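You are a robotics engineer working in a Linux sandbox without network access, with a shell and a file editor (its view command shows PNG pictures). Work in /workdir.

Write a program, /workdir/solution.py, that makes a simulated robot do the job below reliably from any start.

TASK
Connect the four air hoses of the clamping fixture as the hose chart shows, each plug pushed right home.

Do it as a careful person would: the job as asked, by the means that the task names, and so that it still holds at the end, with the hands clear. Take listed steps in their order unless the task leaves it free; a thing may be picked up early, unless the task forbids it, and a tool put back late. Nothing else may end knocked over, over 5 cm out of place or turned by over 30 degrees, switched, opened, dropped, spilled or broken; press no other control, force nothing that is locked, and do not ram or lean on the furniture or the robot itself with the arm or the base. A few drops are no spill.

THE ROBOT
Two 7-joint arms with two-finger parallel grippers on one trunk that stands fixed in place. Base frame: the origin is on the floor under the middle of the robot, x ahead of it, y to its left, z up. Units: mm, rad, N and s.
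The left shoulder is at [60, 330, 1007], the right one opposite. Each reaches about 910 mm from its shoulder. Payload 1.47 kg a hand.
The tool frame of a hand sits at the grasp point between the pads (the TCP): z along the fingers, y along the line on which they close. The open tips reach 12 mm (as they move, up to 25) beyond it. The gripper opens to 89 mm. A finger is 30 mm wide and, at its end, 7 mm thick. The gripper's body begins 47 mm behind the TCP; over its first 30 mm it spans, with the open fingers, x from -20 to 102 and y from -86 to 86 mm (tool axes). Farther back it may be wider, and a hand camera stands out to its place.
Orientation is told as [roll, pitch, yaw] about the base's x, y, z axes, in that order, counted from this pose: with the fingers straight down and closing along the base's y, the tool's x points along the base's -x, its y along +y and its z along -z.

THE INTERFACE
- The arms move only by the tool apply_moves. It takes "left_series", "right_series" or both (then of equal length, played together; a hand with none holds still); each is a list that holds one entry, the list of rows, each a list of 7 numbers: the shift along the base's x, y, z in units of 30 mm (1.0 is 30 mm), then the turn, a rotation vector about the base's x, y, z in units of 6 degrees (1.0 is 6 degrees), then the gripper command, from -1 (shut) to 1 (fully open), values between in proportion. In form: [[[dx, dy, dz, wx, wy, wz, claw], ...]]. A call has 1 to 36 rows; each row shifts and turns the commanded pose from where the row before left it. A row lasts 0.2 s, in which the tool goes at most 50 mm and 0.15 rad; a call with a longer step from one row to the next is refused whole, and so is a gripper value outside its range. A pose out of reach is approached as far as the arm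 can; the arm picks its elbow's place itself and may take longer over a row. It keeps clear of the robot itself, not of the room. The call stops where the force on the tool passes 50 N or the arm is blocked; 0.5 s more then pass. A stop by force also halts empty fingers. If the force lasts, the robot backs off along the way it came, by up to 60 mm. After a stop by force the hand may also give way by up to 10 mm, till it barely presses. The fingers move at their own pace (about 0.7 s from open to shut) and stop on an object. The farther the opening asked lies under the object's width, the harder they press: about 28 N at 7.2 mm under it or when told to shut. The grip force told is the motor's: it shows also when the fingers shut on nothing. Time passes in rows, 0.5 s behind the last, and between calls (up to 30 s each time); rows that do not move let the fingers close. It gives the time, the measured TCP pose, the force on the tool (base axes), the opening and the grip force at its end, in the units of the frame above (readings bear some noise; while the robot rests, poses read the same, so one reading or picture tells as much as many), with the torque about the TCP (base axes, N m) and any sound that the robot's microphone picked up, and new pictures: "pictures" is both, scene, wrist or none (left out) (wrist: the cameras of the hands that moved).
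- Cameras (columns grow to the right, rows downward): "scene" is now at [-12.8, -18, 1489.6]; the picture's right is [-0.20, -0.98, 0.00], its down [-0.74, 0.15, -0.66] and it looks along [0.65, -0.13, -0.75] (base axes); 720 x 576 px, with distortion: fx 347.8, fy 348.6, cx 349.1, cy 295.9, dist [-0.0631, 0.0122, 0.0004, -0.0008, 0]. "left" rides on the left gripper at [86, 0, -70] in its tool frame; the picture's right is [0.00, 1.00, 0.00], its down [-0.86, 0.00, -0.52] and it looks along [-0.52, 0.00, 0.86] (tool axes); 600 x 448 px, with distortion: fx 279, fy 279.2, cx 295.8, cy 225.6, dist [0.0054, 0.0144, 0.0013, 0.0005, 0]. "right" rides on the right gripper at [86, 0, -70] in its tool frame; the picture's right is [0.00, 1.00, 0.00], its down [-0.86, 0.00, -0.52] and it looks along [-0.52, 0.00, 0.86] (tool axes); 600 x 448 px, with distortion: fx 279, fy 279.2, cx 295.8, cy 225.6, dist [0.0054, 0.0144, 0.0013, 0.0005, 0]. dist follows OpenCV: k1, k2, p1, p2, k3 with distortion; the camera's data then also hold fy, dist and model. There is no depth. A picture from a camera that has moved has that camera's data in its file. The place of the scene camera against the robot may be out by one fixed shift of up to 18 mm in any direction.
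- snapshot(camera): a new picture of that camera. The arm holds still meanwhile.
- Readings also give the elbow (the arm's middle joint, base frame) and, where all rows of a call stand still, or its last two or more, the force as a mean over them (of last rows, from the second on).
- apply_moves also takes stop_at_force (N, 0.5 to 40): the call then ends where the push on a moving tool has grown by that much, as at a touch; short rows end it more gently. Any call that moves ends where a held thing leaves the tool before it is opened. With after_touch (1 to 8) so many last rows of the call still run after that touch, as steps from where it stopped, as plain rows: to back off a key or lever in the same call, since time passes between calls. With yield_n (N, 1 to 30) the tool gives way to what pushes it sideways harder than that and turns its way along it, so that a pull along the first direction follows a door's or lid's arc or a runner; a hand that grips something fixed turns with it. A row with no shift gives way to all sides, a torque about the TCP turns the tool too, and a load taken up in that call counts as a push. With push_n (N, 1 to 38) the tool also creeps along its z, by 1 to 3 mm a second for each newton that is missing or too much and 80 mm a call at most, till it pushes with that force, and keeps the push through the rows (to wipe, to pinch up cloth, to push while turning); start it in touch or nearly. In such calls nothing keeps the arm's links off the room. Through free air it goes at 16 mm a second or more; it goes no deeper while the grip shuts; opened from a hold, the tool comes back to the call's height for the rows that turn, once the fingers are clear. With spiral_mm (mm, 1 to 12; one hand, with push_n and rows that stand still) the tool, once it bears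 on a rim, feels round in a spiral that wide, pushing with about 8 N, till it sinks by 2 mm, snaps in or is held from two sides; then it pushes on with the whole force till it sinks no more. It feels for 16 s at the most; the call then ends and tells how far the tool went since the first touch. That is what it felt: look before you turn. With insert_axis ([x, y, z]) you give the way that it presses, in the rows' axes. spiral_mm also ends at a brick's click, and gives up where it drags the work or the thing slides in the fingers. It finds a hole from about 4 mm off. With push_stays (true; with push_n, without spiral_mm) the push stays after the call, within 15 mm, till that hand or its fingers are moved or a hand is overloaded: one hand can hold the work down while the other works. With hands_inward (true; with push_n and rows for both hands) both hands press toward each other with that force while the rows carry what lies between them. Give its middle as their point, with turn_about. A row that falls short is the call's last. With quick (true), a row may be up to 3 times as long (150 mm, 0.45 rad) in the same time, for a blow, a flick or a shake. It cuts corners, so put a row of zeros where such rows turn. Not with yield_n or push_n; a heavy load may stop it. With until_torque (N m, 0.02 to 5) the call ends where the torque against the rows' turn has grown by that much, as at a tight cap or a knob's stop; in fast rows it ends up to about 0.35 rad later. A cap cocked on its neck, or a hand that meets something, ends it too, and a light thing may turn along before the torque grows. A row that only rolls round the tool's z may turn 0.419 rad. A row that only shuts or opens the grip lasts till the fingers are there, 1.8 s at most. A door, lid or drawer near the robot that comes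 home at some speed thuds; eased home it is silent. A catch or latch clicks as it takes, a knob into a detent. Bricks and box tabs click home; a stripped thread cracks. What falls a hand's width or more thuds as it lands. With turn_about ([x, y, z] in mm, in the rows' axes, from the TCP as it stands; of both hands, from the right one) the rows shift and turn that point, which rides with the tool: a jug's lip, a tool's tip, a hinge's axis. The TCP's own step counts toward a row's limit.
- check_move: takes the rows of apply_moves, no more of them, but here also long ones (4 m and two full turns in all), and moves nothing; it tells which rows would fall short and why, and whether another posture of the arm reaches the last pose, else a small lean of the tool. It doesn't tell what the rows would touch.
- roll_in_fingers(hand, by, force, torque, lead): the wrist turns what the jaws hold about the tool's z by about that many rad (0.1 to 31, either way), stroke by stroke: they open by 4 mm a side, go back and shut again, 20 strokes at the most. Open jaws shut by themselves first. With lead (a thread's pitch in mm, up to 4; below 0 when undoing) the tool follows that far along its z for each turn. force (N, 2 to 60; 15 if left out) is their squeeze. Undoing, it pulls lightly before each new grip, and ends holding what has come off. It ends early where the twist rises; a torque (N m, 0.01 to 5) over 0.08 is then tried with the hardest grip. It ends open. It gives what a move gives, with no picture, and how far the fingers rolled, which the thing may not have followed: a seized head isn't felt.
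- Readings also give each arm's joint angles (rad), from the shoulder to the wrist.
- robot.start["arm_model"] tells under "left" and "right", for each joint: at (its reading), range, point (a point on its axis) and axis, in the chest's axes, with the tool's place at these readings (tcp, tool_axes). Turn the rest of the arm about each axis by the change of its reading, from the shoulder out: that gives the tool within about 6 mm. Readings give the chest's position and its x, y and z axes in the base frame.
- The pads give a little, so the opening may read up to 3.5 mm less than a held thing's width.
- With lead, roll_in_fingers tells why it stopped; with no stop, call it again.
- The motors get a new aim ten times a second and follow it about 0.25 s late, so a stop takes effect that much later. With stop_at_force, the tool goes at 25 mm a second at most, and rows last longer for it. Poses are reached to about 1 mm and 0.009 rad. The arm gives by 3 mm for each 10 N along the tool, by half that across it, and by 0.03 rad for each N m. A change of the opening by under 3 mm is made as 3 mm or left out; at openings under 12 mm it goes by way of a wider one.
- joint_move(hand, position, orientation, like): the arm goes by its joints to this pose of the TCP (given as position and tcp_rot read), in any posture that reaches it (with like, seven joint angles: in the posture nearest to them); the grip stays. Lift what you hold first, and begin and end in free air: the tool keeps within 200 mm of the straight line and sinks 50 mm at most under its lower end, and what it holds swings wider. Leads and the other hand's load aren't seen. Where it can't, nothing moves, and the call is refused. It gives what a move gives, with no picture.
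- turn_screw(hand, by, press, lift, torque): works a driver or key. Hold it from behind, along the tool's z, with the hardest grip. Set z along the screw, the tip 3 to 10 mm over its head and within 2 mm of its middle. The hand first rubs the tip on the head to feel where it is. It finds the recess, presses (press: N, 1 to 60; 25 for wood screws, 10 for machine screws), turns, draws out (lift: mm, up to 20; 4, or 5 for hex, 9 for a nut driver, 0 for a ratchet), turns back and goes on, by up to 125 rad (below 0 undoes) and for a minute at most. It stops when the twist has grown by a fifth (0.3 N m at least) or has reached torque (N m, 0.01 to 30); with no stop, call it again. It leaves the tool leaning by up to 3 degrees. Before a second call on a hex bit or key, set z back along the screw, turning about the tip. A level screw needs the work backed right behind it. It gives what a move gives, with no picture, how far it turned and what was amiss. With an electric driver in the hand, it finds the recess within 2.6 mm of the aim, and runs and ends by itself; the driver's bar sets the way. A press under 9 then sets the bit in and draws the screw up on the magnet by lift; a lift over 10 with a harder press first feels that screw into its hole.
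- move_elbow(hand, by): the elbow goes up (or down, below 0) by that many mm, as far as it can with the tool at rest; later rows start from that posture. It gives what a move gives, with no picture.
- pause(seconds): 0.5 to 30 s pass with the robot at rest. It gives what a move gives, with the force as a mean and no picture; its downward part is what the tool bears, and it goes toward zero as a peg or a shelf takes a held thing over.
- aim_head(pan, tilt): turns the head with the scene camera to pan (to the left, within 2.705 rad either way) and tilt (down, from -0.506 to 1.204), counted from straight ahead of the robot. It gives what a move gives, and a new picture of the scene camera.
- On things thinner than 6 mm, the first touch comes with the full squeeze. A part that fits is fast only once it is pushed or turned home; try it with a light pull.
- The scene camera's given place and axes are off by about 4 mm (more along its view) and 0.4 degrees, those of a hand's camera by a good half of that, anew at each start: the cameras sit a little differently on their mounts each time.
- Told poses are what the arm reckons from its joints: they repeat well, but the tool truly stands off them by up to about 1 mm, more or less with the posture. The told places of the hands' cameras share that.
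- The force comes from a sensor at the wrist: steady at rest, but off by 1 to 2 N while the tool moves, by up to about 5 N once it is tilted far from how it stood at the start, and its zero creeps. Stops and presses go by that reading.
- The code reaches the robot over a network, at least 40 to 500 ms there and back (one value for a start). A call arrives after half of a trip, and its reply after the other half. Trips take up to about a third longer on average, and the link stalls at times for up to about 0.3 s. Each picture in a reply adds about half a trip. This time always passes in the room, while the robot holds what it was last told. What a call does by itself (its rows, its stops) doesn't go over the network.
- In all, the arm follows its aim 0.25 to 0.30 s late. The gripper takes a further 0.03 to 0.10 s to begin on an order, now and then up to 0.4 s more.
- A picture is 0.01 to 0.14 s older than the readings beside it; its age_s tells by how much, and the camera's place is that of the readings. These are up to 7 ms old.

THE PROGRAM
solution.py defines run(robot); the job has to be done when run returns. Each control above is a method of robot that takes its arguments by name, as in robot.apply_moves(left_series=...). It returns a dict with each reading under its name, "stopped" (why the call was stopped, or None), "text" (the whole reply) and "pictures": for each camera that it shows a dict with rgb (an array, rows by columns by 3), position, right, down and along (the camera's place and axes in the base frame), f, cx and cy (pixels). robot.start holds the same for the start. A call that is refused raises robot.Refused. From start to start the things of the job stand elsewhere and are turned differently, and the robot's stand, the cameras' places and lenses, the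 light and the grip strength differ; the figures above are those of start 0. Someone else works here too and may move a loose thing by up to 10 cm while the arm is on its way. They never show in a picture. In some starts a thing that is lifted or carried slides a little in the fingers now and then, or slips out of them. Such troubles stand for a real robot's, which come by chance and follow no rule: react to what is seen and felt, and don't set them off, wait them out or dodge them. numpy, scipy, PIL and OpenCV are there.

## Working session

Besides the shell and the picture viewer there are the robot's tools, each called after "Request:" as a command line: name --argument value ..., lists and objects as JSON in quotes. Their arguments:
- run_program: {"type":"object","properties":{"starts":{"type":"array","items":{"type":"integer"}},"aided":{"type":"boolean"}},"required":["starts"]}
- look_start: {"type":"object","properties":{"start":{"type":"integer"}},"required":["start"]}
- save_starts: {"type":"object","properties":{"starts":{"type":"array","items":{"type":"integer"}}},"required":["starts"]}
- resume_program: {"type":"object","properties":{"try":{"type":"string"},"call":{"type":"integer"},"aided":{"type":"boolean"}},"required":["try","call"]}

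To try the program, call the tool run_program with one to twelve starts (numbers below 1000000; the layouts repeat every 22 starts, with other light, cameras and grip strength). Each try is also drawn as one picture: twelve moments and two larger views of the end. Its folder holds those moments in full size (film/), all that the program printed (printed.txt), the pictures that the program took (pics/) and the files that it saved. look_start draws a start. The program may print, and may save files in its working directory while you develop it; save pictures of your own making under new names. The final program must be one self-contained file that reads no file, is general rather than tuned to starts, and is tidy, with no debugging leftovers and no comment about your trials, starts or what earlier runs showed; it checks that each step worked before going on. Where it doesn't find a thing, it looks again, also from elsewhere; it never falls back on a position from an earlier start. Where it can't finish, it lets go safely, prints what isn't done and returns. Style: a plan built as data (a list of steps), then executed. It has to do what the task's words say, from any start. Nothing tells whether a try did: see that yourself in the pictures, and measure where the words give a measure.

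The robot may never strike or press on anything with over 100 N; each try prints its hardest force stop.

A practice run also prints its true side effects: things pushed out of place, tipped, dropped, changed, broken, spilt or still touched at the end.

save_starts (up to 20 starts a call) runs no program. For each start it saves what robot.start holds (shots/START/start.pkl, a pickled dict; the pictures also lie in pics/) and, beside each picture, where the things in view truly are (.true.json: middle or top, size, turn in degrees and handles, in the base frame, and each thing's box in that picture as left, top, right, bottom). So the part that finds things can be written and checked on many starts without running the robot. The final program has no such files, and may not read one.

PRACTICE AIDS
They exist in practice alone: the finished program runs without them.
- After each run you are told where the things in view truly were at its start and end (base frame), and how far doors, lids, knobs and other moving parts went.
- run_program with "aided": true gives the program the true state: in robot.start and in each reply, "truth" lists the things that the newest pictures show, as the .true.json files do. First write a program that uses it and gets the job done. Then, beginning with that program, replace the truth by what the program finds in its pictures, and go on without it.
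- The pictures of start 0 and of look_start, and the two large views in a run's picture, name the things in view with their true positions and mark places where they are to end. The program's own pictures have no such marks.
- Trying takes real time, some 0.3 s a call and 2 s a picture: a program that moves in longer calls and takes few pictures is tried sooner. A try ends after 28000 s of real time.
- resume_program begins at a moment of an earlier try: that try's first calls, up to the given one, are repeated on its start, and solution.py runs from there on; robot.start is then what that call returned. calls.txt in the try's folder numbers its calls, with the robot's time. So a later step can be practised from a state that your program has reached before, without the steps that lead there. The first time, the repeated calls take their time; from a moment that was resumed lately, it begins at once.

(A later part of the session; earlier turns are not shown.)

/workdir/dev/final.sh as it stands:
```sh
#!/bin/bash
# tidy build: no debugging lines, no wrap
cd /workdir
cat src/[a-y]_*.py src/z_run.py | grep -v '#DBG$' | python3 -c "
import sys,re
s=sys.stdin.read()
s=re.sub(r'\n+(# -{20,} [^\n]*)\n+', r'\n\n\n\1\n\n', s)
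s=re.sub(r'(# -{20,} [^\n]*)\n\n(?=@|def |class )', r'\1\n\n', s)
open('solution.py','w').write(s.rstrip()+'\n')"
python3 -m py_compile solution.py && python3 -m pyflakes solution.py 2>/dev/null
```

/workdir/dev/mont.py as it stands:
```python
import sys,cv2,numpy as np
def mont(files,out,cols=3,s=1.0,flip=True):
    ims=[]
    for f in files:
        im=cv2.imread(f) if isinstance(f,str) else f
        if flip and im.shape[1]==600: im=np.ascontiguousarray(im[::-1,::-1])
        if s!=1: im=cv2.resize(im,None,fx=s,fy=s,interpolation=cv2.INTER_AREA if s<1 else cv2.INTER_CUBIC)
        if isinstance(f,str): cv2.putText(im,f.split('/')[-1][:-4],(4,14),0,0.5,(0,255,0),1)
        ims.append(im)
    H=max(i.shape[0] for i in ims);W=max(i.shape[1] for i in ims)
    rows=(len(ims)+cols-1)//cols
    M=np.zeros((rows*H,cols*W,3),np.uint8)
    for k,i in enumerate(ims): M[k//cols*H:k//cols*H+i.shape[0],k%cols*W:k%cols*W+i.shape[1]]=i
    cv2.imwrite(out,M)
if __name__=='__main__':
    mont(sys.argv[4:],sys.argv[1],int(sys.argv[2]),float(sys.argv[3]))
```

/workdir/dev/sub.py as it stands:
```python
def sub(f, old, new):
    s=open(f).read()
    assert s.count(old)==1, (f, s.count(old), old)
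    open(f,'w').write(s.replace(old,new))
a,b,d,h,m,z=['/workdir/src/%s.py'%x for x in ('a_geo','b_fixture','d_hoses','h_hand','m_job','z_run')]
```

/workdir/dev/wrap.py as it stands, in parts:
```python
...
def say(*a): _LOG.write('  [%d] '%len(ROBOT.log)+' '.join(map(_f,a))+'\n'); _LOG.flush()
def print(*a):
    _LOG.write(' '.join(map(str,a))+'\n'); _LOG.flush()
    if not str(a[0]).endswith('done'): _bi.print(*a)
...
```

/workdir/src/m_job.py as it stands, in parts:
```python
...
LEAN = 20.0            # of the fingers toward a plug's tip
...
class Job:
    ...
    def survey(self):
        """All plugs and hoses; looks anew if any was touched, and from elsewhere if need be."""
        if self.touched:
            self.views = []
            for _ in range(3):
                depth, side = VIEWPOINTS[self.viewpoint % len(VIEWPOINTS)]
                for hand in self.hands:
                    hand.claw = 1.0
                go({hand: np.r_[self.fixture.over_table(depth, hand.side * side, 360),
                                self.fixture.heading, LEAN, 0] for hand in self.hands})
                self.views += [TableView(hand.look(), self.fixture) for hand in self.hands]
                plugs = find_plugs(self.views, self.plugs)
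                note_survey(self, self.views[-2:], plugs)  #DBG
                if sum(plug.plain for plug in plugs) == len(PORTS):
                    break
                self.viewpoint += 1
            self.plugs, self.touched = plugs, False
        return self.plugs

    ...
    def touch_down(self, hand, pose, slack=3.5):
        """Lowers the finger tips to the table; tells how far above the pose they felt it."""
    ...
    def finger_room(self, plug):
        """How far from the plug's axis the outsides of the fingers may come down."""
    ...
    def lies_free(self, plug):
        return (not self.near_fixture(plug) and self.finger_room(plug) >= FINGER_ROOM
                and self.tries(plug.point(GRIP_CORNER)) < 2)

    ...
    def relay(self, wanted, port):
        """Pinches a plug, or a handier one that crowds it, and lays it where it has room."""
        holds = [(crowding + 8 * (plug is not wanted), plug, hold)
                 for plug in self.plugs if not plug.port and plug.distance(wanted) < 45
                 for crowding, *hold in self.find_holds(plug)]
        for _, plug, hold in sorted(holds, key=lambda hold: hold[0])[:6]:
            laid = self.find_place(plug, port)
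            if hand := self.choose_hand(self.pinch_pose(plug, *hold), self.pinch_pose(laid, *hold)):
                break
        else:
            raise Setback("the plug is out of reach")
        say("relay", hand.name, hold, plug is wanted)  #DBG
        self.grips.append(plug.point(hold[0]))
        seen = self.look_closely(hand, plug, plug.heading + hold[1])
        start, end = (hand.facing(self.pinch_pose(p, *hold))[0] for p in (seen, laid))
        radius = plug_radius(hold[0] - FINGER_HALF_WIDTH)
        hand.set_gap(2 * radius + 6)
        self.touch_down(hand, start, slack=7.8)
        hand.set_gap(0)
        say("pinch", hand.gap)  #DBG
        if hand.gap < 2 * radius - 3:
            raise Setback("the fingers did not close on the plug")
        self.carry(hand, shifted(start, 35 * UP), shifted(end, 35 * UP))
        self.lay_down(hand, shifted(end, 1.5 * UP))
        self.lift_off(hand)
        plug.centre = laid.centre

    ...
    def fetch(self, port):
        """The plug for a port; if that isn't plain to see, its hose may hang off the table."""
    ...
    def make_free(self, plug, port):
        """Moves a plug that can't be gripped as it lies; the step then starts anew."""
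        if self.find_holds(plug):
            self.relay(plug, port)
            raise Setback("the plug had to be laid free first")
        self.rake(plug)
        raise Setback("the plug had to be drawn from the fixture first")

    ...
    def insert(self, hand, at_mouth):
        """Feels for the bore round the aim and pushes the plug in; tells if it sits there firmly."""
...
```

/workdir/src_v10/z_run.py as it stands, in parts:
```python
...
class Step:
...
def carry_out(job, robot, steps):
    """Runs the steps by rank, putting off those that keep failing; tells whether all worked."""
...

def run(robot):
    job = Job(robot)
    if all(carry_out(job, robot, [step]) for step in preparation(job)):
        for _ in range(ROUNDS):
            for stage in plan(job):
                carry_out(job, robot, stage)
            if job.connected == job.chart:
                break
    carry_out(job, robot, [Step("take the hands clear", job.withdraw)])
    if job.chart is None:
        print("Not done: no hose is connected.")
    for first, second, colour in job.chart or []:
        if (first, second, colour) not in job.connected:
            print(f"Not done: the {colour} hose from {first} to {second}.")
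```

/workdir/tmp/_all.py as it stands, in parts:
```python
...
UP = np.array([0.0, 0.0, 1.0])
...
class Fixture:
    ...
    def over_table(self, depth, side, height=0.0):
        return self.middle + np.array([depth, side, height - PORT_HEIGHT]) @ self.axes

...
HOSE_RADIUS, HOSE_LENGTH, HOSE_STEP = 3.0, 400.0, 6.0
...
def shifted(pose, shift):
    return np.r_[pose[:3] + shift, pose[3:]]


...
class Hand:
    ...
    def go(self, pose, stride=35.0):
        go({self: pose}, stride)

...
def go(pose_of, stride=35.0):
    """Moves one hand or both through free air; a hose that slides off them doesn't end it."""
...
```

View /workdir/tmp/m.png

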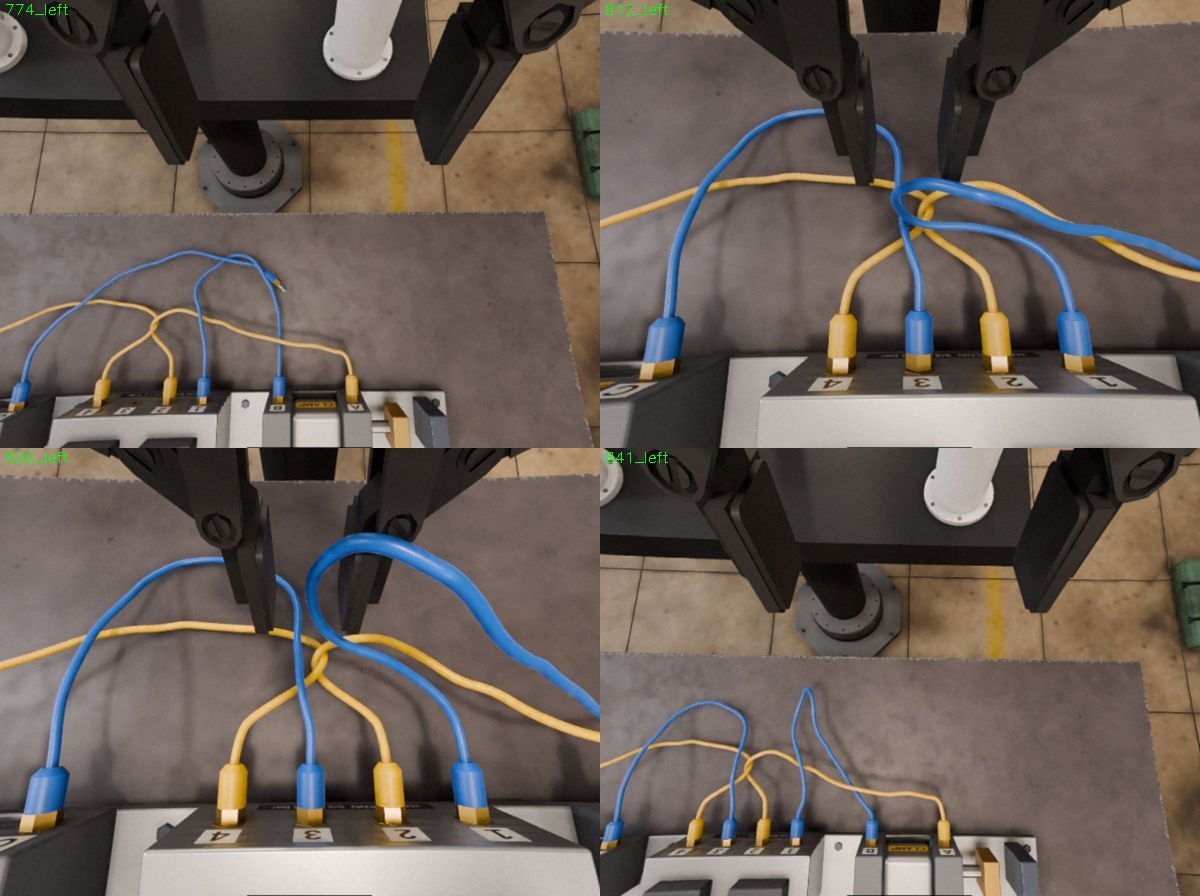

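```bash
cd /workdir; grep -v "press \[\|cam \|touch\|mouth\|held\|enter\|doubt\|short" runs/046_start175/dbg.txt | sed -n 12,100p | cut -c1-190; cat dev/sv.py
```

```text
make room for plug 1: done
make room for plug 3: done
  [35] free? False 25.05 0
  [39] hover [-102.   -84.6] -80.87 m 0.90 vs survey [-0.2  1.   0. ] room 25.89 true-seen [2.3 0.  0.2] 90
  [45] grip 16.00
  [45] height 65
yellow plug into port 2: done
  [95] survey b (-183,252,94):97-(-174,-184,-87):97 c77 | b (-183,-335,-85):97-(-184,103,86):90 c72 | y 2:87-(-145,357,76):94 c65 | y (-141,102,91):82-(-151,-334,-91):93 c53
  [95] free? False 9.13 0
  [95] place [-118.5  121.3] 91.19 30.00 27.08
  [97] relay left [-7, 180] True
  [99] hover [-141.2  103.8] 90.88 m 0.76 vs survey [ 1.8 -0.3  0. ] room 9.29 true-seen [-1.8 -0.2  0.2] 90
  [105] pinch 15.70
yellow plug into port 4: the plug had to be laid free first
  [120] survey b (-183,253,94):97-(-174,-184,-87):97 c79 | b (-182,-335,-85):97-(-184,103,85):89 c72 | y 2:87-(-148,360,78):94 c66 | y (-121,122,91):89-(-151,-314,-95):93 c65
  [120] free? False 26.16 0
  [124] hover [-119.1  119.9] 90.66 m 0.92 vs survey [-2.7 -2.6  0. ] room 29.71 true-seen [0.1 1.8 0.2] 90
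  [130] grip 16.00
  [130] height 65
yellow plug into port 4: done
  [183] survey b (-183,-335,-85):97-(-186,102,100):82 c62 | b (-189,-184,-93):87-(-185,252,88):97 c63 | y (-168,169,69):90-2:87 c48 | y (-146,-387,-79):94-4:92 c64
  [183] free? False 0 0
  [183] place [-115.7  128.1] 70.90 75.00 24.29
  [185] relay left [10, 180] True
  [187] hover [-185.3  103.5] 98.61 m 0.83 vs survey [ 1.1 -1.1  0. ] room 0 true-seen [-4.5 -5.7  0.2] 90
blue plug into port 3: the fingers came down on something
  [197] survey b (-187,-184,-94):87-(-184,251,87):97 c65 | b (-182,106,94):81-(-182,-335,-84):97 c60 | y (-168,167,69):91-2:87 c62 | y (-146,-388,-80):94-4:92 c71
  [197] free? False 0 0
  [197] place [-112.2  132.3] 64.01 75.00 24.68
  [199] relay left [16, 180] True
  [201] hover [-183.   106.3] 94.27 m 0.82 vs survey [-0.2  0.3  0. ] room 0 true-seen [-6.7 -4.6  0.2] 90
  [207] pinch 6.40
blue plug into port 3: the fingers did not close on the plug
  [217] survey b (-187,-185,-102):87-(-192,215,130):97 c62 | b (-184,-340,-83):97-(-119,86,74):88 c62 | y (-223,155,109):91-2:88 c57 | y 4:92-(-146,-386,-79):94 c71
  [217] free? False 8.12 0
  [217] place [-166.6  103.4] 104.46 50.00 26.24
  [219] relay left [-7, 0] True
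  [221] hover [-117.2   84.8] 74.19 m 0.89 vs survey [-0.9 -2.7  0. ] room 0 true-seen [-0.2  1.6  0.2] 90
  [227] pinch 16.00
blue plug into port 3: the plug had to be laid free first
  [236] survey b (-185,-183,-106):86-(-187,223,125):97 c65 | b (-163,105,99):98-(-187,-324,-89):97 c73 | y (-223,155,108):92-2:87 c64 | y 4:92-(-146,-387,-79):94 c72
  [236] free? False 0 0
  [236] place [-110.1 -183.6] -76.54 75.00 23.34
  [238] relay right [26, 180] True
  [240] hover [-185.  -183.8] -106.84 m 0.87 vs survey [0.1 0.2 0. ] room 0 true-seen [-0.2  1.6  0.2] 90
  [246] pinch 7.30
blue plug into port 1: the plug had to be laid free first
  [255] survey b (-109,-185,-76):97-(-189,230,123):97 c75 | b (-155,108,99):98-(-178,-325,-100):97 c75 | y (-224,155,108):94-2:88 c66 | y (-146,-386,-79):94-4:92 c65
  [255] free? False 24.19 0
  [259] hover [-109.  -184.5] -76.87 m 0.98 vs survey [-0.7  0.5  0. ] room 30.71 true-seen [0.6 0.5 0.2] 86
  [265] grip 15.70
  [265] height 65
blue plug into port 1: done
  [318] survey b (-185,307,84):98-1:97 c67 | b (-199,167,95):88-(-195,-265,-94):97 c58 | y (-229,148,129):95-2:88 c62 | y (-146,-386,-79):94-4:92 c72
  [318] free? False 6.45 0
  [318] place [-124.1  168.1] 65.23 75.00 24.78
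  [320] relay left [2, 180] True
  [322] hover [-198.1  167.2] 95.27 m 0.88 vs survey [-0.9 -0.9  0. ] room 7.40 true-seen [-1.3  0.   0.2] 90
  [328] pinch 15.70
blue plug into port 3: the plug had to be laid free first
  [337] survey b (-152,305,102):98-1:96 c69 | b (-136,172,76):87-(-199,-262,-93):97 c64 | y 2:87-(-159,168,97):96 c57 | y (-146,-386,-79):94-4:92 c71
  [337] free? False 0 0
  [337] place [-89.9 155.7] 76.77 50.00 23.92
  [339] relay left [16, 0] True
  [341] hover [-134.8  169.3] 74.89 m 0.87 vs survey [-2.7 -3.   0. ] room 0 true-seen [0.3 1.4 2.2] 97
  [347] pinch 15.10
blue plug into port 3: the plug had to be laid free first
  [356] survey b (-82,304,85):98-1:96 c66 | b (-110,169,74):87-(-205,-260,-93):97 c64 | y (-135,169,90):96-2:87 c61 | y (-146,-387,-79):94-4:92 c71
  [356] free? False 0 0
  [356] place [-185.4  169. ] 104.42 75.00 23.09
  [358] relay left [16, 0] True
  [360] hover [-107.8  165.5] 72.41 m 0.87 vs survey [-2.7 -3.6  0. ] room 0 true-seen [0.2 1.3 2.2] 99
  [366] pinch 15.70
blue plug into port 3: the plug had to be laid free first
  [375] survey b (-170,316,83):98-1:96 c65 | b (-187,173,102):88-(-202,-260,-100):97 c66 | y 2:88-(-214,158,126):95 c56 | y 4:92-(-146,-387,-79):94 c72
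  [375] free? False 7.33 0
  [375] place [-129.9  222.2] 72.49 75.00 24.70
  [377] relay left [16, 180] True
  [379] hover [-186.1  172.4] 103.09 m 0.88 vs survey [-1.7 -0.8  0. ] room 8.40 true-seen [-0.5  0.   1.2] 94
  [385] pinch 16.00
blue plug into port 3: the plug had to be laid free first
  [394] survey b (-147,361,98):98-1:97 c69 | b (-141,224,85):87-(-198,-213,-93):97 c62 | y (-195,184,130):95-2:87 c60 | y 4:92-(-148,-381,-80):94 c70
  [394] free? False 0 0
  [394] place [-91.6 224.9] 85.20 50.00 24.24
  [396] relay left [-7, 0] True
  [398] hover [-139.4  220.5] 84.61 m 0.88 vs survey [-4.1 -2.6  0. ] room 0 true-seen [0.4 0.8 2.2] 98
  [404] pinch 17.10
blue plug into port 3: the plug had to be laid free first
  [413] survey b (-120,362,108):97-1:97 c70 | b (-100,225,81):88-(-203,-200,-93):97 c65 | y (-165,190,120):95-2:87 c60 | y (-148,-381,-80):95-4:92 c72
import sys,cv2,numpy as np,glob
D=sys.argv[1]; ks=sys.argv[2:]
fs=['runs/%s/%03d_survey.png'%(D,int(k)) for k in ks] if ks else sorted(glob.glob('runs/%s/*_survey.png'%D))
ims=[cv2.imread(f)[8:190] for f in fs]
while len(ims)%2: ims.append(ims[0]*0)
for f,im in zip(fs,ims): cv2.putText(im,f.split('/')[-1][:3],(4,30),0,.5,(0,255,0),1)
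cv2.imwrite('tmp/m.png',cv2.resize(np.vstack([np.hstack(ims[i:i+2]) for i in range(0,len(ims),2)]),None,fx=1.25,fy=1.25,interpolation=cv2.INTER_CUBIC))
```

```bash
cd /workdir && P=runs/046_start175/pics; python3 - <<'E'
import glob,os,sys
sys.path.insert(0,'dev')
from mont import mont
import cv2,numpy as np
D='runs/046_start175'
calls=[l.split() for l in open(D+'/calls.txt')]
snaps=[int(c[0]) for c in calls if c[-1]=='snapshot']
fs=sorted(glob.glob(D+'/pics/*.png'),key=lambda x:int(os.path.basename(x).split('_')[0]))[3:]
m=dict(zip(snaps,fs))
ims=[]
for k in (187,221,322,341,360,379,398):
    im=cv2.imread(m[k])[::-1,::-1][130:400,130:470].copy(); cv2.putText(im,str(k),(4,16),0,.6,(0,255,0),2); ims.append(im)
sv=cv2.imread(D+'/413_survey.png')[8:190]
ims.append(cv2.resize(sv[:,60:340],(340,270)))
cv2.imwrite('tmp/m.png',np.vstack([np.hstack(ims[:4]),np.hstack(ims[4:])]))
E
```

```text
(no output)
```

View /workdir/tmp/m.png

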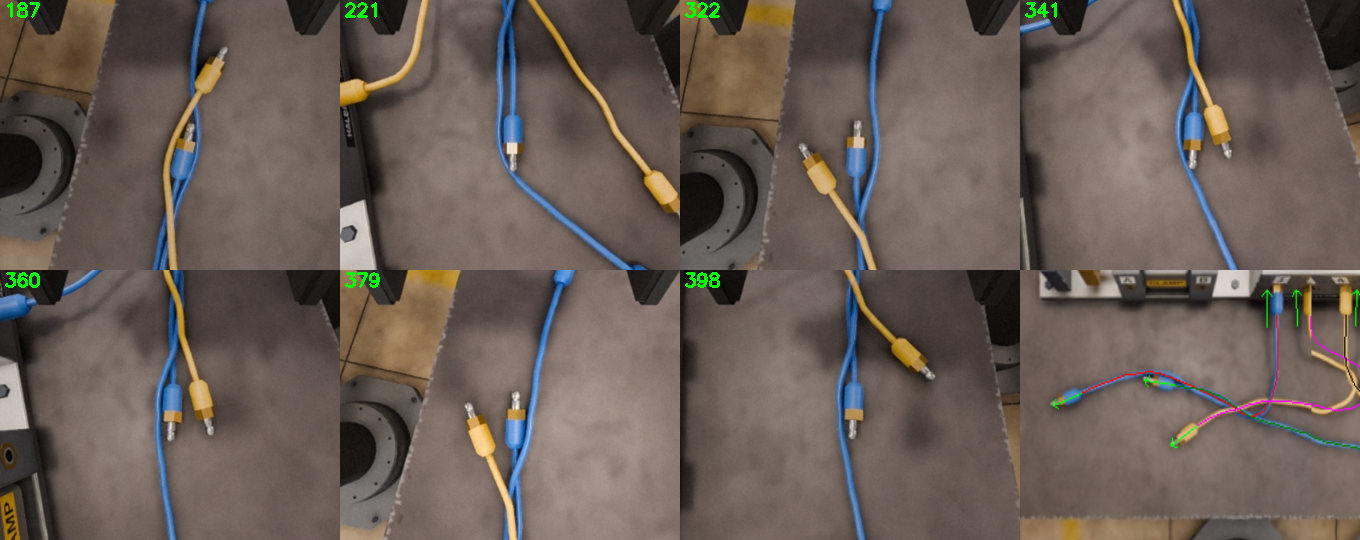

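```bash
cd /workdir && python3 - <<'E'
import glob,re,numpy as np,collections
R=[]
for f in sorted(glob.glob('runs/03[0-9]_*/dbg.txt')+glob.glob('runs/046_*/dbg.txt')):
    L=[l for l in open(f).read().split('\n') if 'press [' not in l]
    for i,l in enumerate(L):
        m=re.search(r'relay (\w+) \[(-?\d+), (\d+)\] (\w+)',l)
        if not m: continue
        j=i+1; room=h=gap=None
        while L[j].startswith(' '):
            if 'hover' in L[j]: room=float(re.search(r'room (\S+)',L[j]).group(1))
            t=re.search(r'touch (-?\d\S*)',L[j])
            if t: h=float(t.group(1))
            t=re.search(r'pinch (\S+)',L[j])
            if t: gap=float(t.group(1))
            j+=1
        title,res=L[j].split(': ',1)
        nxt=next((x.split(': ',1)[1] for x in L[j+1:] if x.startswith(title+':')),'')
        R.append((int(m.group(2)),m.group(4),room,h,gap,res,nxt))
print(len(R))
G=collections.defaultdict(collections.Counter)
for a,w,room,h,gap,res,nxt in R:
    if w!='True' or room is None or room>=17.5: continue
    k=('sleeve' if a<=16 and a>-24 else a, 'room<11' if room<11 else 'room<17','high' if (h or 0)>3.5 else 'low')
    G[k][ 'fail:'+res[:28] if 'laid free' not in res else ('again' if 'laid free' in nxt else 'freed' if nxt=='done' else 'other')]+=1
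for k in sorted(G,key=str): print(k,dict(G[k]))
print([(a,h,gap,res[:20]) for a,w,room,h,gap,res,nxt in R if (h or 0)>3.5])
E
```

```text
180
('sleeve', 'room<11', 'high') {'freed': 54, 'fail:the fingers came down on som': 15, 'again': 23, 'fail:the hose caught': 5, 'other': 3, 'fail:the fingers did not close on': 1, 'fail:the plug slipped out of the ': 1}
('sleeve', 'room<11', 'low') {'again': 6, 'freed': 4, 'fail:the plug is no longer where ': 1, 'other': 1, 'fail:the plug is not where it was': 3}
('sleeve', 'room<17', 'high') {'other': 1, 'fail:the fingers came down on som': 2, 'again': 6, 'freed': 16}
('sleeve', 'room<17', 'low') {'freed': 5, 'again': 1}
(-24, 'room<11', 'high') {'freed': 3, 'fail:the fingers came down on som': 2, 'other': 1}
(-24, 'room<11', 'low') {'fail:the plug is no longer where ': 1}
(26, 'room<11', 'high') {'freed': 2, 'fail:the hose caught': 1}
(26, 'room<11', 'low') {'freed': 3}
[(-24, 5.61, 16.0, 'the plug had to be l'), (16, 3.81, 15.6, 'the plug had to be l'), (-7, 5.81, 16.0, 'the plug had to be l'), (-7, 10.51, None, 'the fingers came dow'), (2, 7.51, 15.6, 'the plug had to be l'), (-7, 5.51, 15.6, 'the plug had to be l'), (-24, 16.51, None, 'the fingers came dow'), (-16, 16.81, None, 'the fingers came dow'), (-7, 17.01, None, 'the fingers came dow'), (-7, 6.11, 16.0, 'the plug had to be l'), (-7, 4.21, 16.0, 'the plug had to be l'), (10, 17.11, None, 'the fingers came dow'), (-24, 15.91, None, 'the fingers came dow'), (-24, 16.51, None, 'the fingers came dow'), (10, 15.01, None, 'the fingers came dow'), (2, 6.71, 15.6, 'the plug had to be l'), (-16, 6.71, 15.6, 'the plug had to be l'), (-7, 5.91, 16.0, 'the plug had to be l'), (-7, 6.61, 15.5, 'the plug had to be l'), (-7, 5.51, 15.9, 'the plug had to be l'), (-7, 5.61, 15.9, 'the plug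 had to be l'), (-7, 5.41, 16.0, 'the plug had to be l'), (16, 15.51, None, 'the fingers came dow'), (16, 4.01, 15.5, 'the plug had to be l'), (-24, 7.31, 15.5, 'the plug had to be l'), (-7, 5.51, 15.5, 'the plug had to be l'), (-7, 5.51, 16.1, 'the plug had to be l'), (-7, 5.61, 15.6, 'the plug had to be l'), (-7, 3.91, 15.6, 'the plug had to be l'), (-7, 6.51, 15.6, 'the plug had to be l'), (-7, 6.01, 16.0, 'the plug had to be l'), (2, 5.91, 15.6, 'the plug had to be l'), (-7, 5.51, 15.6, 'the plug had to be l'), (-7, 6.91, 16.0, 'the plug had to be l'), (-7, 5.71, 15.5, 'the plug had to be l'), (26, 5.61, 7.1, 'the plug had to be l'), (-7, 5.71, 15.6, 'the plug had to be l'), (2, 7.41, 15.7, 'the plug had to be l'), (-7, 5.41, 15.7, 'the plug had to be l'), (-7, 7.81, None, 'the fingers came dow'), (-7, 5.31, 16.0, 'the plug had to be l'), (-7, 5.71, 15.7, 'the plug had to be l'), (-7, 5.91, 15.7, 'the plug had to be l'), (-7, 5.71, 15.6, 'the plug had to be l'), (-7, 5.71, 16.1, 'the plug had to be l'), (-7, 5.51, 16.0, 'the plug had to be l'), (-7, 5.41, 16.0, 'the plug had to be l'), (-7, 6.11, 15.6, 'the plug had to be l'), (-24, 5.71, 15.6, 'the plug had to be l'), (2, 7.31, 15.6, 'the hose caught'), (-7, 9.81, None, 'the fingers came dow'), (-16, 7.21, 15.6, 'the hose caught'), (-24, 14.51, None, 'the fingers came dow'), (-16, 6.71, 15.6, 'the hose caught'), (16, 3.71, 15.6, 'the hose caught'), (26, 5.71, 7.0, 'the hose caught'), (-16, 6.21, 15.6, 'the hose caught'), (-7, 5.91, 15.6, 'the plug had to be l'), (-7, 5.71, 15.6, 'the plug had to be l'), (-7, 5.91, 15.6, 'the plug had to be l'), (-7, 5.51, 16.0, 'the plug had to be l'), (-7, 5.41, 16.0, 'the plug had to be l'), (-7, 12.81, None, 'the fingers came dow'), (-7, 5.91, 16.0, 'the plug had to be l'), (-7,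 5.71, 15.7, 'the plug had to be l'), (-7, 5.81, 15.9, 'the plug had to be l'), (-7, 10.51, None, 'the fingers came dow'), (-16, 4.41, 15.6, 'the plug had to be l'), (-7, 5.21, 15.7, 'the plug had to be l'), (-7, 6.01, 16.0, 'the plug had to be l'), (-7, 5.61, 16.0, 'the plug had to be l'), (16, 6.31, 15.7, 'the plug had to be l'), (-7, 6.51, 16.0, 'the plug had to be l'), (-7, 5.81, 15.7, 'the plug had to be l'), (-7, 5.41, 15.9, 'the plug had to be l'), (-7, 5.71, 15.7, 'the plug had to be l'), (-7, 13.51, None, 'the fingers came dow'), (10, 9.81, None, 'the fingers came dow'), (2, 5.71, 15.7, 'the plug had to be l'), (-7, 5.31, 15.7, 'the plug had to be l'), (2, 5.81, 15.8, 'the plug had to be l'), (-7, 5.61, 15.5, 'the plug had to be l'), (-7, 5.41, 16.0, 'the plug had to be l'), (-7, 5.51, 15.6, 'the plug had to be l'), (-7, 5.41, 16.0, 'the plug had to be l'), (-7, 5.41, 16.1, 'the plug had to be l'), (-16, 10.31, None, 'the fingers came dow'), (-7, 5.81, 16.1, 'the plug had to be l'), (2, 7.21, 16.0, 'the plug had to be l'), (-7, 5.91, 15.5, 'the plug had to be l'), (2, 6.01, 16.0, 'the plug had to be l'), (-7, 4.81, 16.0, 'the plug had to be l'), (-7, 6.71, 15.5, 'the plug had to be l'), (-7, 5.81, 15.5, 'the plug had to be l'), (-7, 6.11, 15.6, 'the plug had to be l'), (16, 5.41, 15.6, 'the plug had to be l'), (-7, 4.01, 15.6, 'the plug had to be l'), (-7, 5.81, 15.6, 'the plug had to be l'), (-7, 20.51, None, 'the fingers came dow'), (-7, 6.41, 15.9, 'the plug had to be l'), (-7, 6.51, 15.7, 'the plug had to be l'), (-7, 5.51, 16.0, 'the plug had to be l'), (-7, 5.41, 16.0, 'the plug had to be l'), (-7, 5.41, 16.0, 'the plug had to be l'), (-7, 10.31, None, 'the fingers came dow'), (-16, 5.61, 16.0, 'the plug had to be l'), (-7, 4.41, 16.0, 'the plug had to be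 l'), (-24, 4.61, 15.6, 'the plug had to be l'), (-7, 4.31, 15.6, 'the plug had to be l'), (-7, 9.01, None, 'the fingers came dow'), (-16, 9.31, None, 'the fingers came dow'), (2, 6.51, 15.6, 'the plug had to be l'), (-7, 5.01, 15.6, 'the plug had to be l'), (-7, 6.31, 15.6, 'the plug had to be l'), (-16, 7.31, 15.2, 'the plug had to be l'), (-7, 6.31, 15.6, 'the plug had to be l'), (-7, 6.01, 15.6, 'the plug had to be l'), (-7, 6.31, 16.0, 'the plug had to be l'), (-7, 4.11, 15.6, 'the plug had to be l'), (-7, 10.01, None, 'the fingers came dow'), (-7, 5.31, 15.6, 'the plug had to be l'), (-7, 5.51, 15.6, 'the plug had to be l'), (-7, 5.31, 15.6, 'the plug had to be l'), (-7, 5.41, 15.5, 'the plug had to be l'), (16, 6.41, 15.9, 'the plug had to be l'), (-7, 6.71, 17.8, 'the plug had to be l'), (-7, 5.31, 15.7, 'the plug had to be l'), (10, 13.31, None, 'the fingers came dow'), (16, 5.01, 6.4, 'the fingers did not '), (-7, 4.81, 16.0, 'the plug had to be l'), (26, 4.61, 7.3, 'the plug had to be l'), (2, 5.31, 15.7, 'the plug had to be l'), (16, 5.21, 16.0, 'the plug had to be l'), (-7, 3.61, 17.1, 'the plug had to be l'), (-7, 5.31, 15.6, 'the plug slipped out'), (16, 5.51, 15.6, 'the plug had to be l'), (-16, 5.91, 16.0, 'the plug had to be l'), (-7, 5.51, 15.7, 'the plug had to be l'), (-7, 5.21, 15.5, 'the plug had to be l'), (-7, 5.31, 15.8, 'the plug had to be l'), (-7, 5.61, 15.8, 'the plug had to be l')]
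```

```bash
cd /workdir && python3 - <<'E'
exec(open('/workdir/dev/sub.py').read())
sub(m,'''                go({hand: np.r_[self.fixture.over_table(depth, hand.side * side, 360),
                                self.fixture.heading, LEAN, 0] for hand in self.hands})
''','''                go({hand: np.r_[self.fixture.over_table(depth, hand.side * side, 360),
                                self.fixture.heading, LEAN, 0] for hand in self.hands},
                   stride=15)  # slowly, since a loop of hose may hang on a finger
''')
sub(m,'''        self.touch_down(hand, start, slack=7.8)
''','''        height = self.touch_down(hand, start, slack=7.8)
        if height and HOSE_RADIUS < height < 2 * HOSE_RADIUS + 0.8:  # off the hose, not to pinch it too
            hand.go(shifted(start, (2 * HOSE_RADIUS + 0.8) * UP))
''')
z=open('/workdir/src/z_run.py').read()
z=z[:z.index('def run(robot):')]+'''def run(robot):
    job = Job(robot)
    job.fixture = Fixture(np.array([632.0, 30.5, 787.2]), 0.0)
    job.chart = [("1","B","blue"),("2","A","yellow"),("3","C","blue"),("4","D","yellow")]
    def step(attempt):
        plug = job.fetch("3")
        say("free?", job.finger_room(plug))
        if not job.lies_free(plug): job.make_free(plug, "3")
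    carry_out(job, robot, [Step("3", step, attempts=5)])
'''
open('/workdir/tmp/exp175.py','w').write(z)
E
dev/build.sh tmp/exp175.py
```

```text
(no output)
```

Request:
resume_program --try "runs/046_start175" --call 335

```text
start 175: the program ran to its end; ended at 904 s after 98 calls; force stops 0; side effects: none; picture: runs/047_start175/film.png
truly, at the start (base frame, mm): blue air hose middle [457.0, 64.0, 745.0]; blue hose plug middle [453.0, 283.0, 748.0], turned -172.0 degrees; blue hose plug middle [462.0, -154.0, 748.0], turned 4.0 degrees; yellow air hose middle [531.0, 160.0, 743.0]; yellow hose plug middle [489.0, 376.0, 748.0], turned 11.0 degrees; yellow hose plug middle [573.0, -56.0, 748.0], turned -169.0 degrees; blue air hose middle [444.0, -88.0, 745.0]; blue hose plug middle [447.0, 132.0, 748.0], turned -179.0 degrees; blue hose plug middle [451.0, -308.0, 748.0], turned 5.0 degrees; yellow air hose middle [488.0, -87.0, 743.0]; yellow hose plug middle [493.0, 132.0, 748.0], turned -2.0 degrees; yellow hose plug middle [483.0, -307.0, 748.0], turned 179.0 degrees
truly, at the end (base frame, mm): blue air hose middle [516.0, 207.0, 754.0]; blue hose plug middle [553.0, 402.0, 748.0], turned -30.0 degrees; blue hose plug middle [625.0, 96.0, 787.0], turned 91.0 degrees; yellow air hose middle [519.0, 58.0, 762.0]; yellow hose plug middle [448.0, 221.0, 749.0], turned -126.0 degrees; yellow hose plug middle [625.0, 52.0, 787.0], turned -92.0 degrees; blue air hose middle [476.0, 58.0, 746.0]; blue hose plug middle [481.0, 277.0, 751.0], turned 1.0 degrees; blue hose plug middle [435.0, -158.0, 748.0], turned 167.0 degrees; yellow air hose middle [493.0, -147.0, 753.0]; yellow hose plug middle [625.0, -36.0, 787.0], turned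 -89.0 degrees; yellow hose plug middle [484.0, -350.0, 748.0], turned -172.0 degrees
3: the plug had to be laid free first
3: the plug had to be laid free first
3: the plug had to be laid free first
3: the plug had to be laid free first
3: the plug had to be laid free first
```

```bash
cd /workdir; grep -v "cam " runs/047_start175/dbg.txt | cut -c1-170
```

```text
  [3] survey b 1:96-(-150,305,102):98 c52 | b (-134,171,77):87-(-198,-263,-93):97 c46 | y 2:88-(-157,168,97):95 c43 | y 4:92-(-145,-387,-79):95 c50
  [3] free? 0
  [3] place [-88.  154.4] 77.18 50.00 23.87
  [5] relay left [26, 0] True
  [7] hover [-132.6  168.9] 75.08 m 0.87 vs survey [-1.9 -3.   0. ] room 0
  [11] touch 5.20
  [14] pinch 6.70
3: the plug had to be laid free first
  [23] survey b 1:96-(-107,296,102):97 c67 | b (-99,164,71):87-(-203,-261,-93):97 c65 | y 2:87-(-122,166,84):95 c60 | y 4:92-(-145,-386,-79):94 c71
  [23] free? 0
  [23] place [-170.3  190. ] 101.49 75.00 22.83
  [25] relay left [26, 0] True
  [27] hover [-97.8 161.4] 69.75 m 0.86 vs survey [-2.1 -2.9  0. ] room 0
  [31] touch 5.40
  [34] pinch 6.70
3: the plug had to be laid free first
  [43] survey b (-104,323,63):98-1:96 c70 | b (-202,-242,-97):97-(-170,194,98):88 c65 | y (-196,179,116):93-2:88 c55 | y 4:92-(-146,-385,-79):94 c71
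  [43] free? 6.88
  [43] place [-100.5  220. ] 68.75 75.00 24.75
  [45] relay left [16, 180] True
  [47] hover [-170.9  194.2] 100.10 m 0.88 vs survey [-0.2 -0.1  0. ] room 7.72
  [51] touch 0.10
  [53] pinch 15.10
3: the plug had to be laid free first
  [62] survey b 1:97-(-66,349,76):98 c69 | b (-202,-211,-94):97-(-105,215,73):87 c64 | y (-189,180,130):95-2:87 c62 | y (-146,-385,-79):94-4:92 c72
  [62] free? 0
  [62] place [-133.7  226.1] 73.37 30.00 26.04
  [64] relay left [-7, 0] True
  [66] hover [-103.3  215.6] 74.12 m 0.88 vs survey [ 0.3 -2.1  0. ] room 0
  [70] touch 0.60
  [72] pinch 17.10
3: the plug had to be laid free first
  [81] survey b (-71,351,56):98-1:97 c74 | b (-139,227,86):87-(-203,-205,-100):97 c66 | y (-189,183,125):95-2:88 c64 | y (-146,-385,-79):94-4:91 c72
  [81] free? 9.24
  [81] place [-154.8  253. ] 86.94 30.00 24.45
  [83] relay left [-7, 0] True
  [85] hover [-137.4  227.6] 87.02 m 0.87 vs survey [ 0.7 -2.3  0. ] room 8.38
  [89] touch 5.60
  [92] pinch 15.70
3: the plug had to be laid free first
```

```bash
cd /workdir && python3 - <<'E'
exec(open('/workdir/dev/sub.py').read())
sub(m,'''        height = self.touch_down(hand, start, slack=7.8)
        if height and HOSE_RADIUS < height < 2 * HOSE_RADIUS + 0.8:  # off the hose, not to pinch it too
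            hand.go(shifted(start, (2 * HOSE_RADIUS + 0.8) * UP))
''','''        self.touch_down(hand, start, slack=7.8)
''')
E
mkdir -p src_v11 && cp src/*.py src_v11/ && dev/final.sh; awk 'length>105' solution.py; grep -n "DBG\|say(\|note_" solution.py; cp solution.py src_v11/solution_tidy.py; md5sum solution.py; diff src_v10/solution_tidy.py solution.py | grep '^>'
```

```text
7205d9e6c6bb1d3b07e34291e708182b  solution.py
> RIM_FORCE, FIRM_FORCE, MOST_FORCE = 16.0, 26.0, 40.0
>                                 self.fixture.heading, LEAN, 0] for hand in self.hands},
>                    stride=15)  # slowly, since a loop of hose may hang on a finger
>         """Pushes along the line through origin till the plug has snapped in and bears a firm push.
>         Tells how deep the hand got, and whether it came to that firm push.
>         wiggle, at_limit = cycle(WIGGLE), 0
>             stride = np.clip(0.6 * (MOST_FORCE + force[0]), 0, 2)
>             sway = next(wiggle) if -force[0] > FIRM_FORCE and not hand.snapped else (0, 0)
>             at_limit += -force[0] > MOST_FORCE - 3
>             firm = hand.snapped and -force[0] > FIRM_FORCE
>             if (firm or hand.stopped or place[0] > deepest or at_limit > len(WIGGLE)
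>         return place[0], firm
>         """Feels for the bore round the aim and pushes the plug in; tells if it sits there firmly."""
>             reached, firm = self.press(hand, unloaded, at_mouth[:3], PLUG_ENTRY + 5)
>                 return firm
>             hand.snapped = in_doubt = False
>             in_doubt = not self.insert(hand, self.aim(hand, plug.colour, port))
>         if in_doubt or short > 1.0:
```

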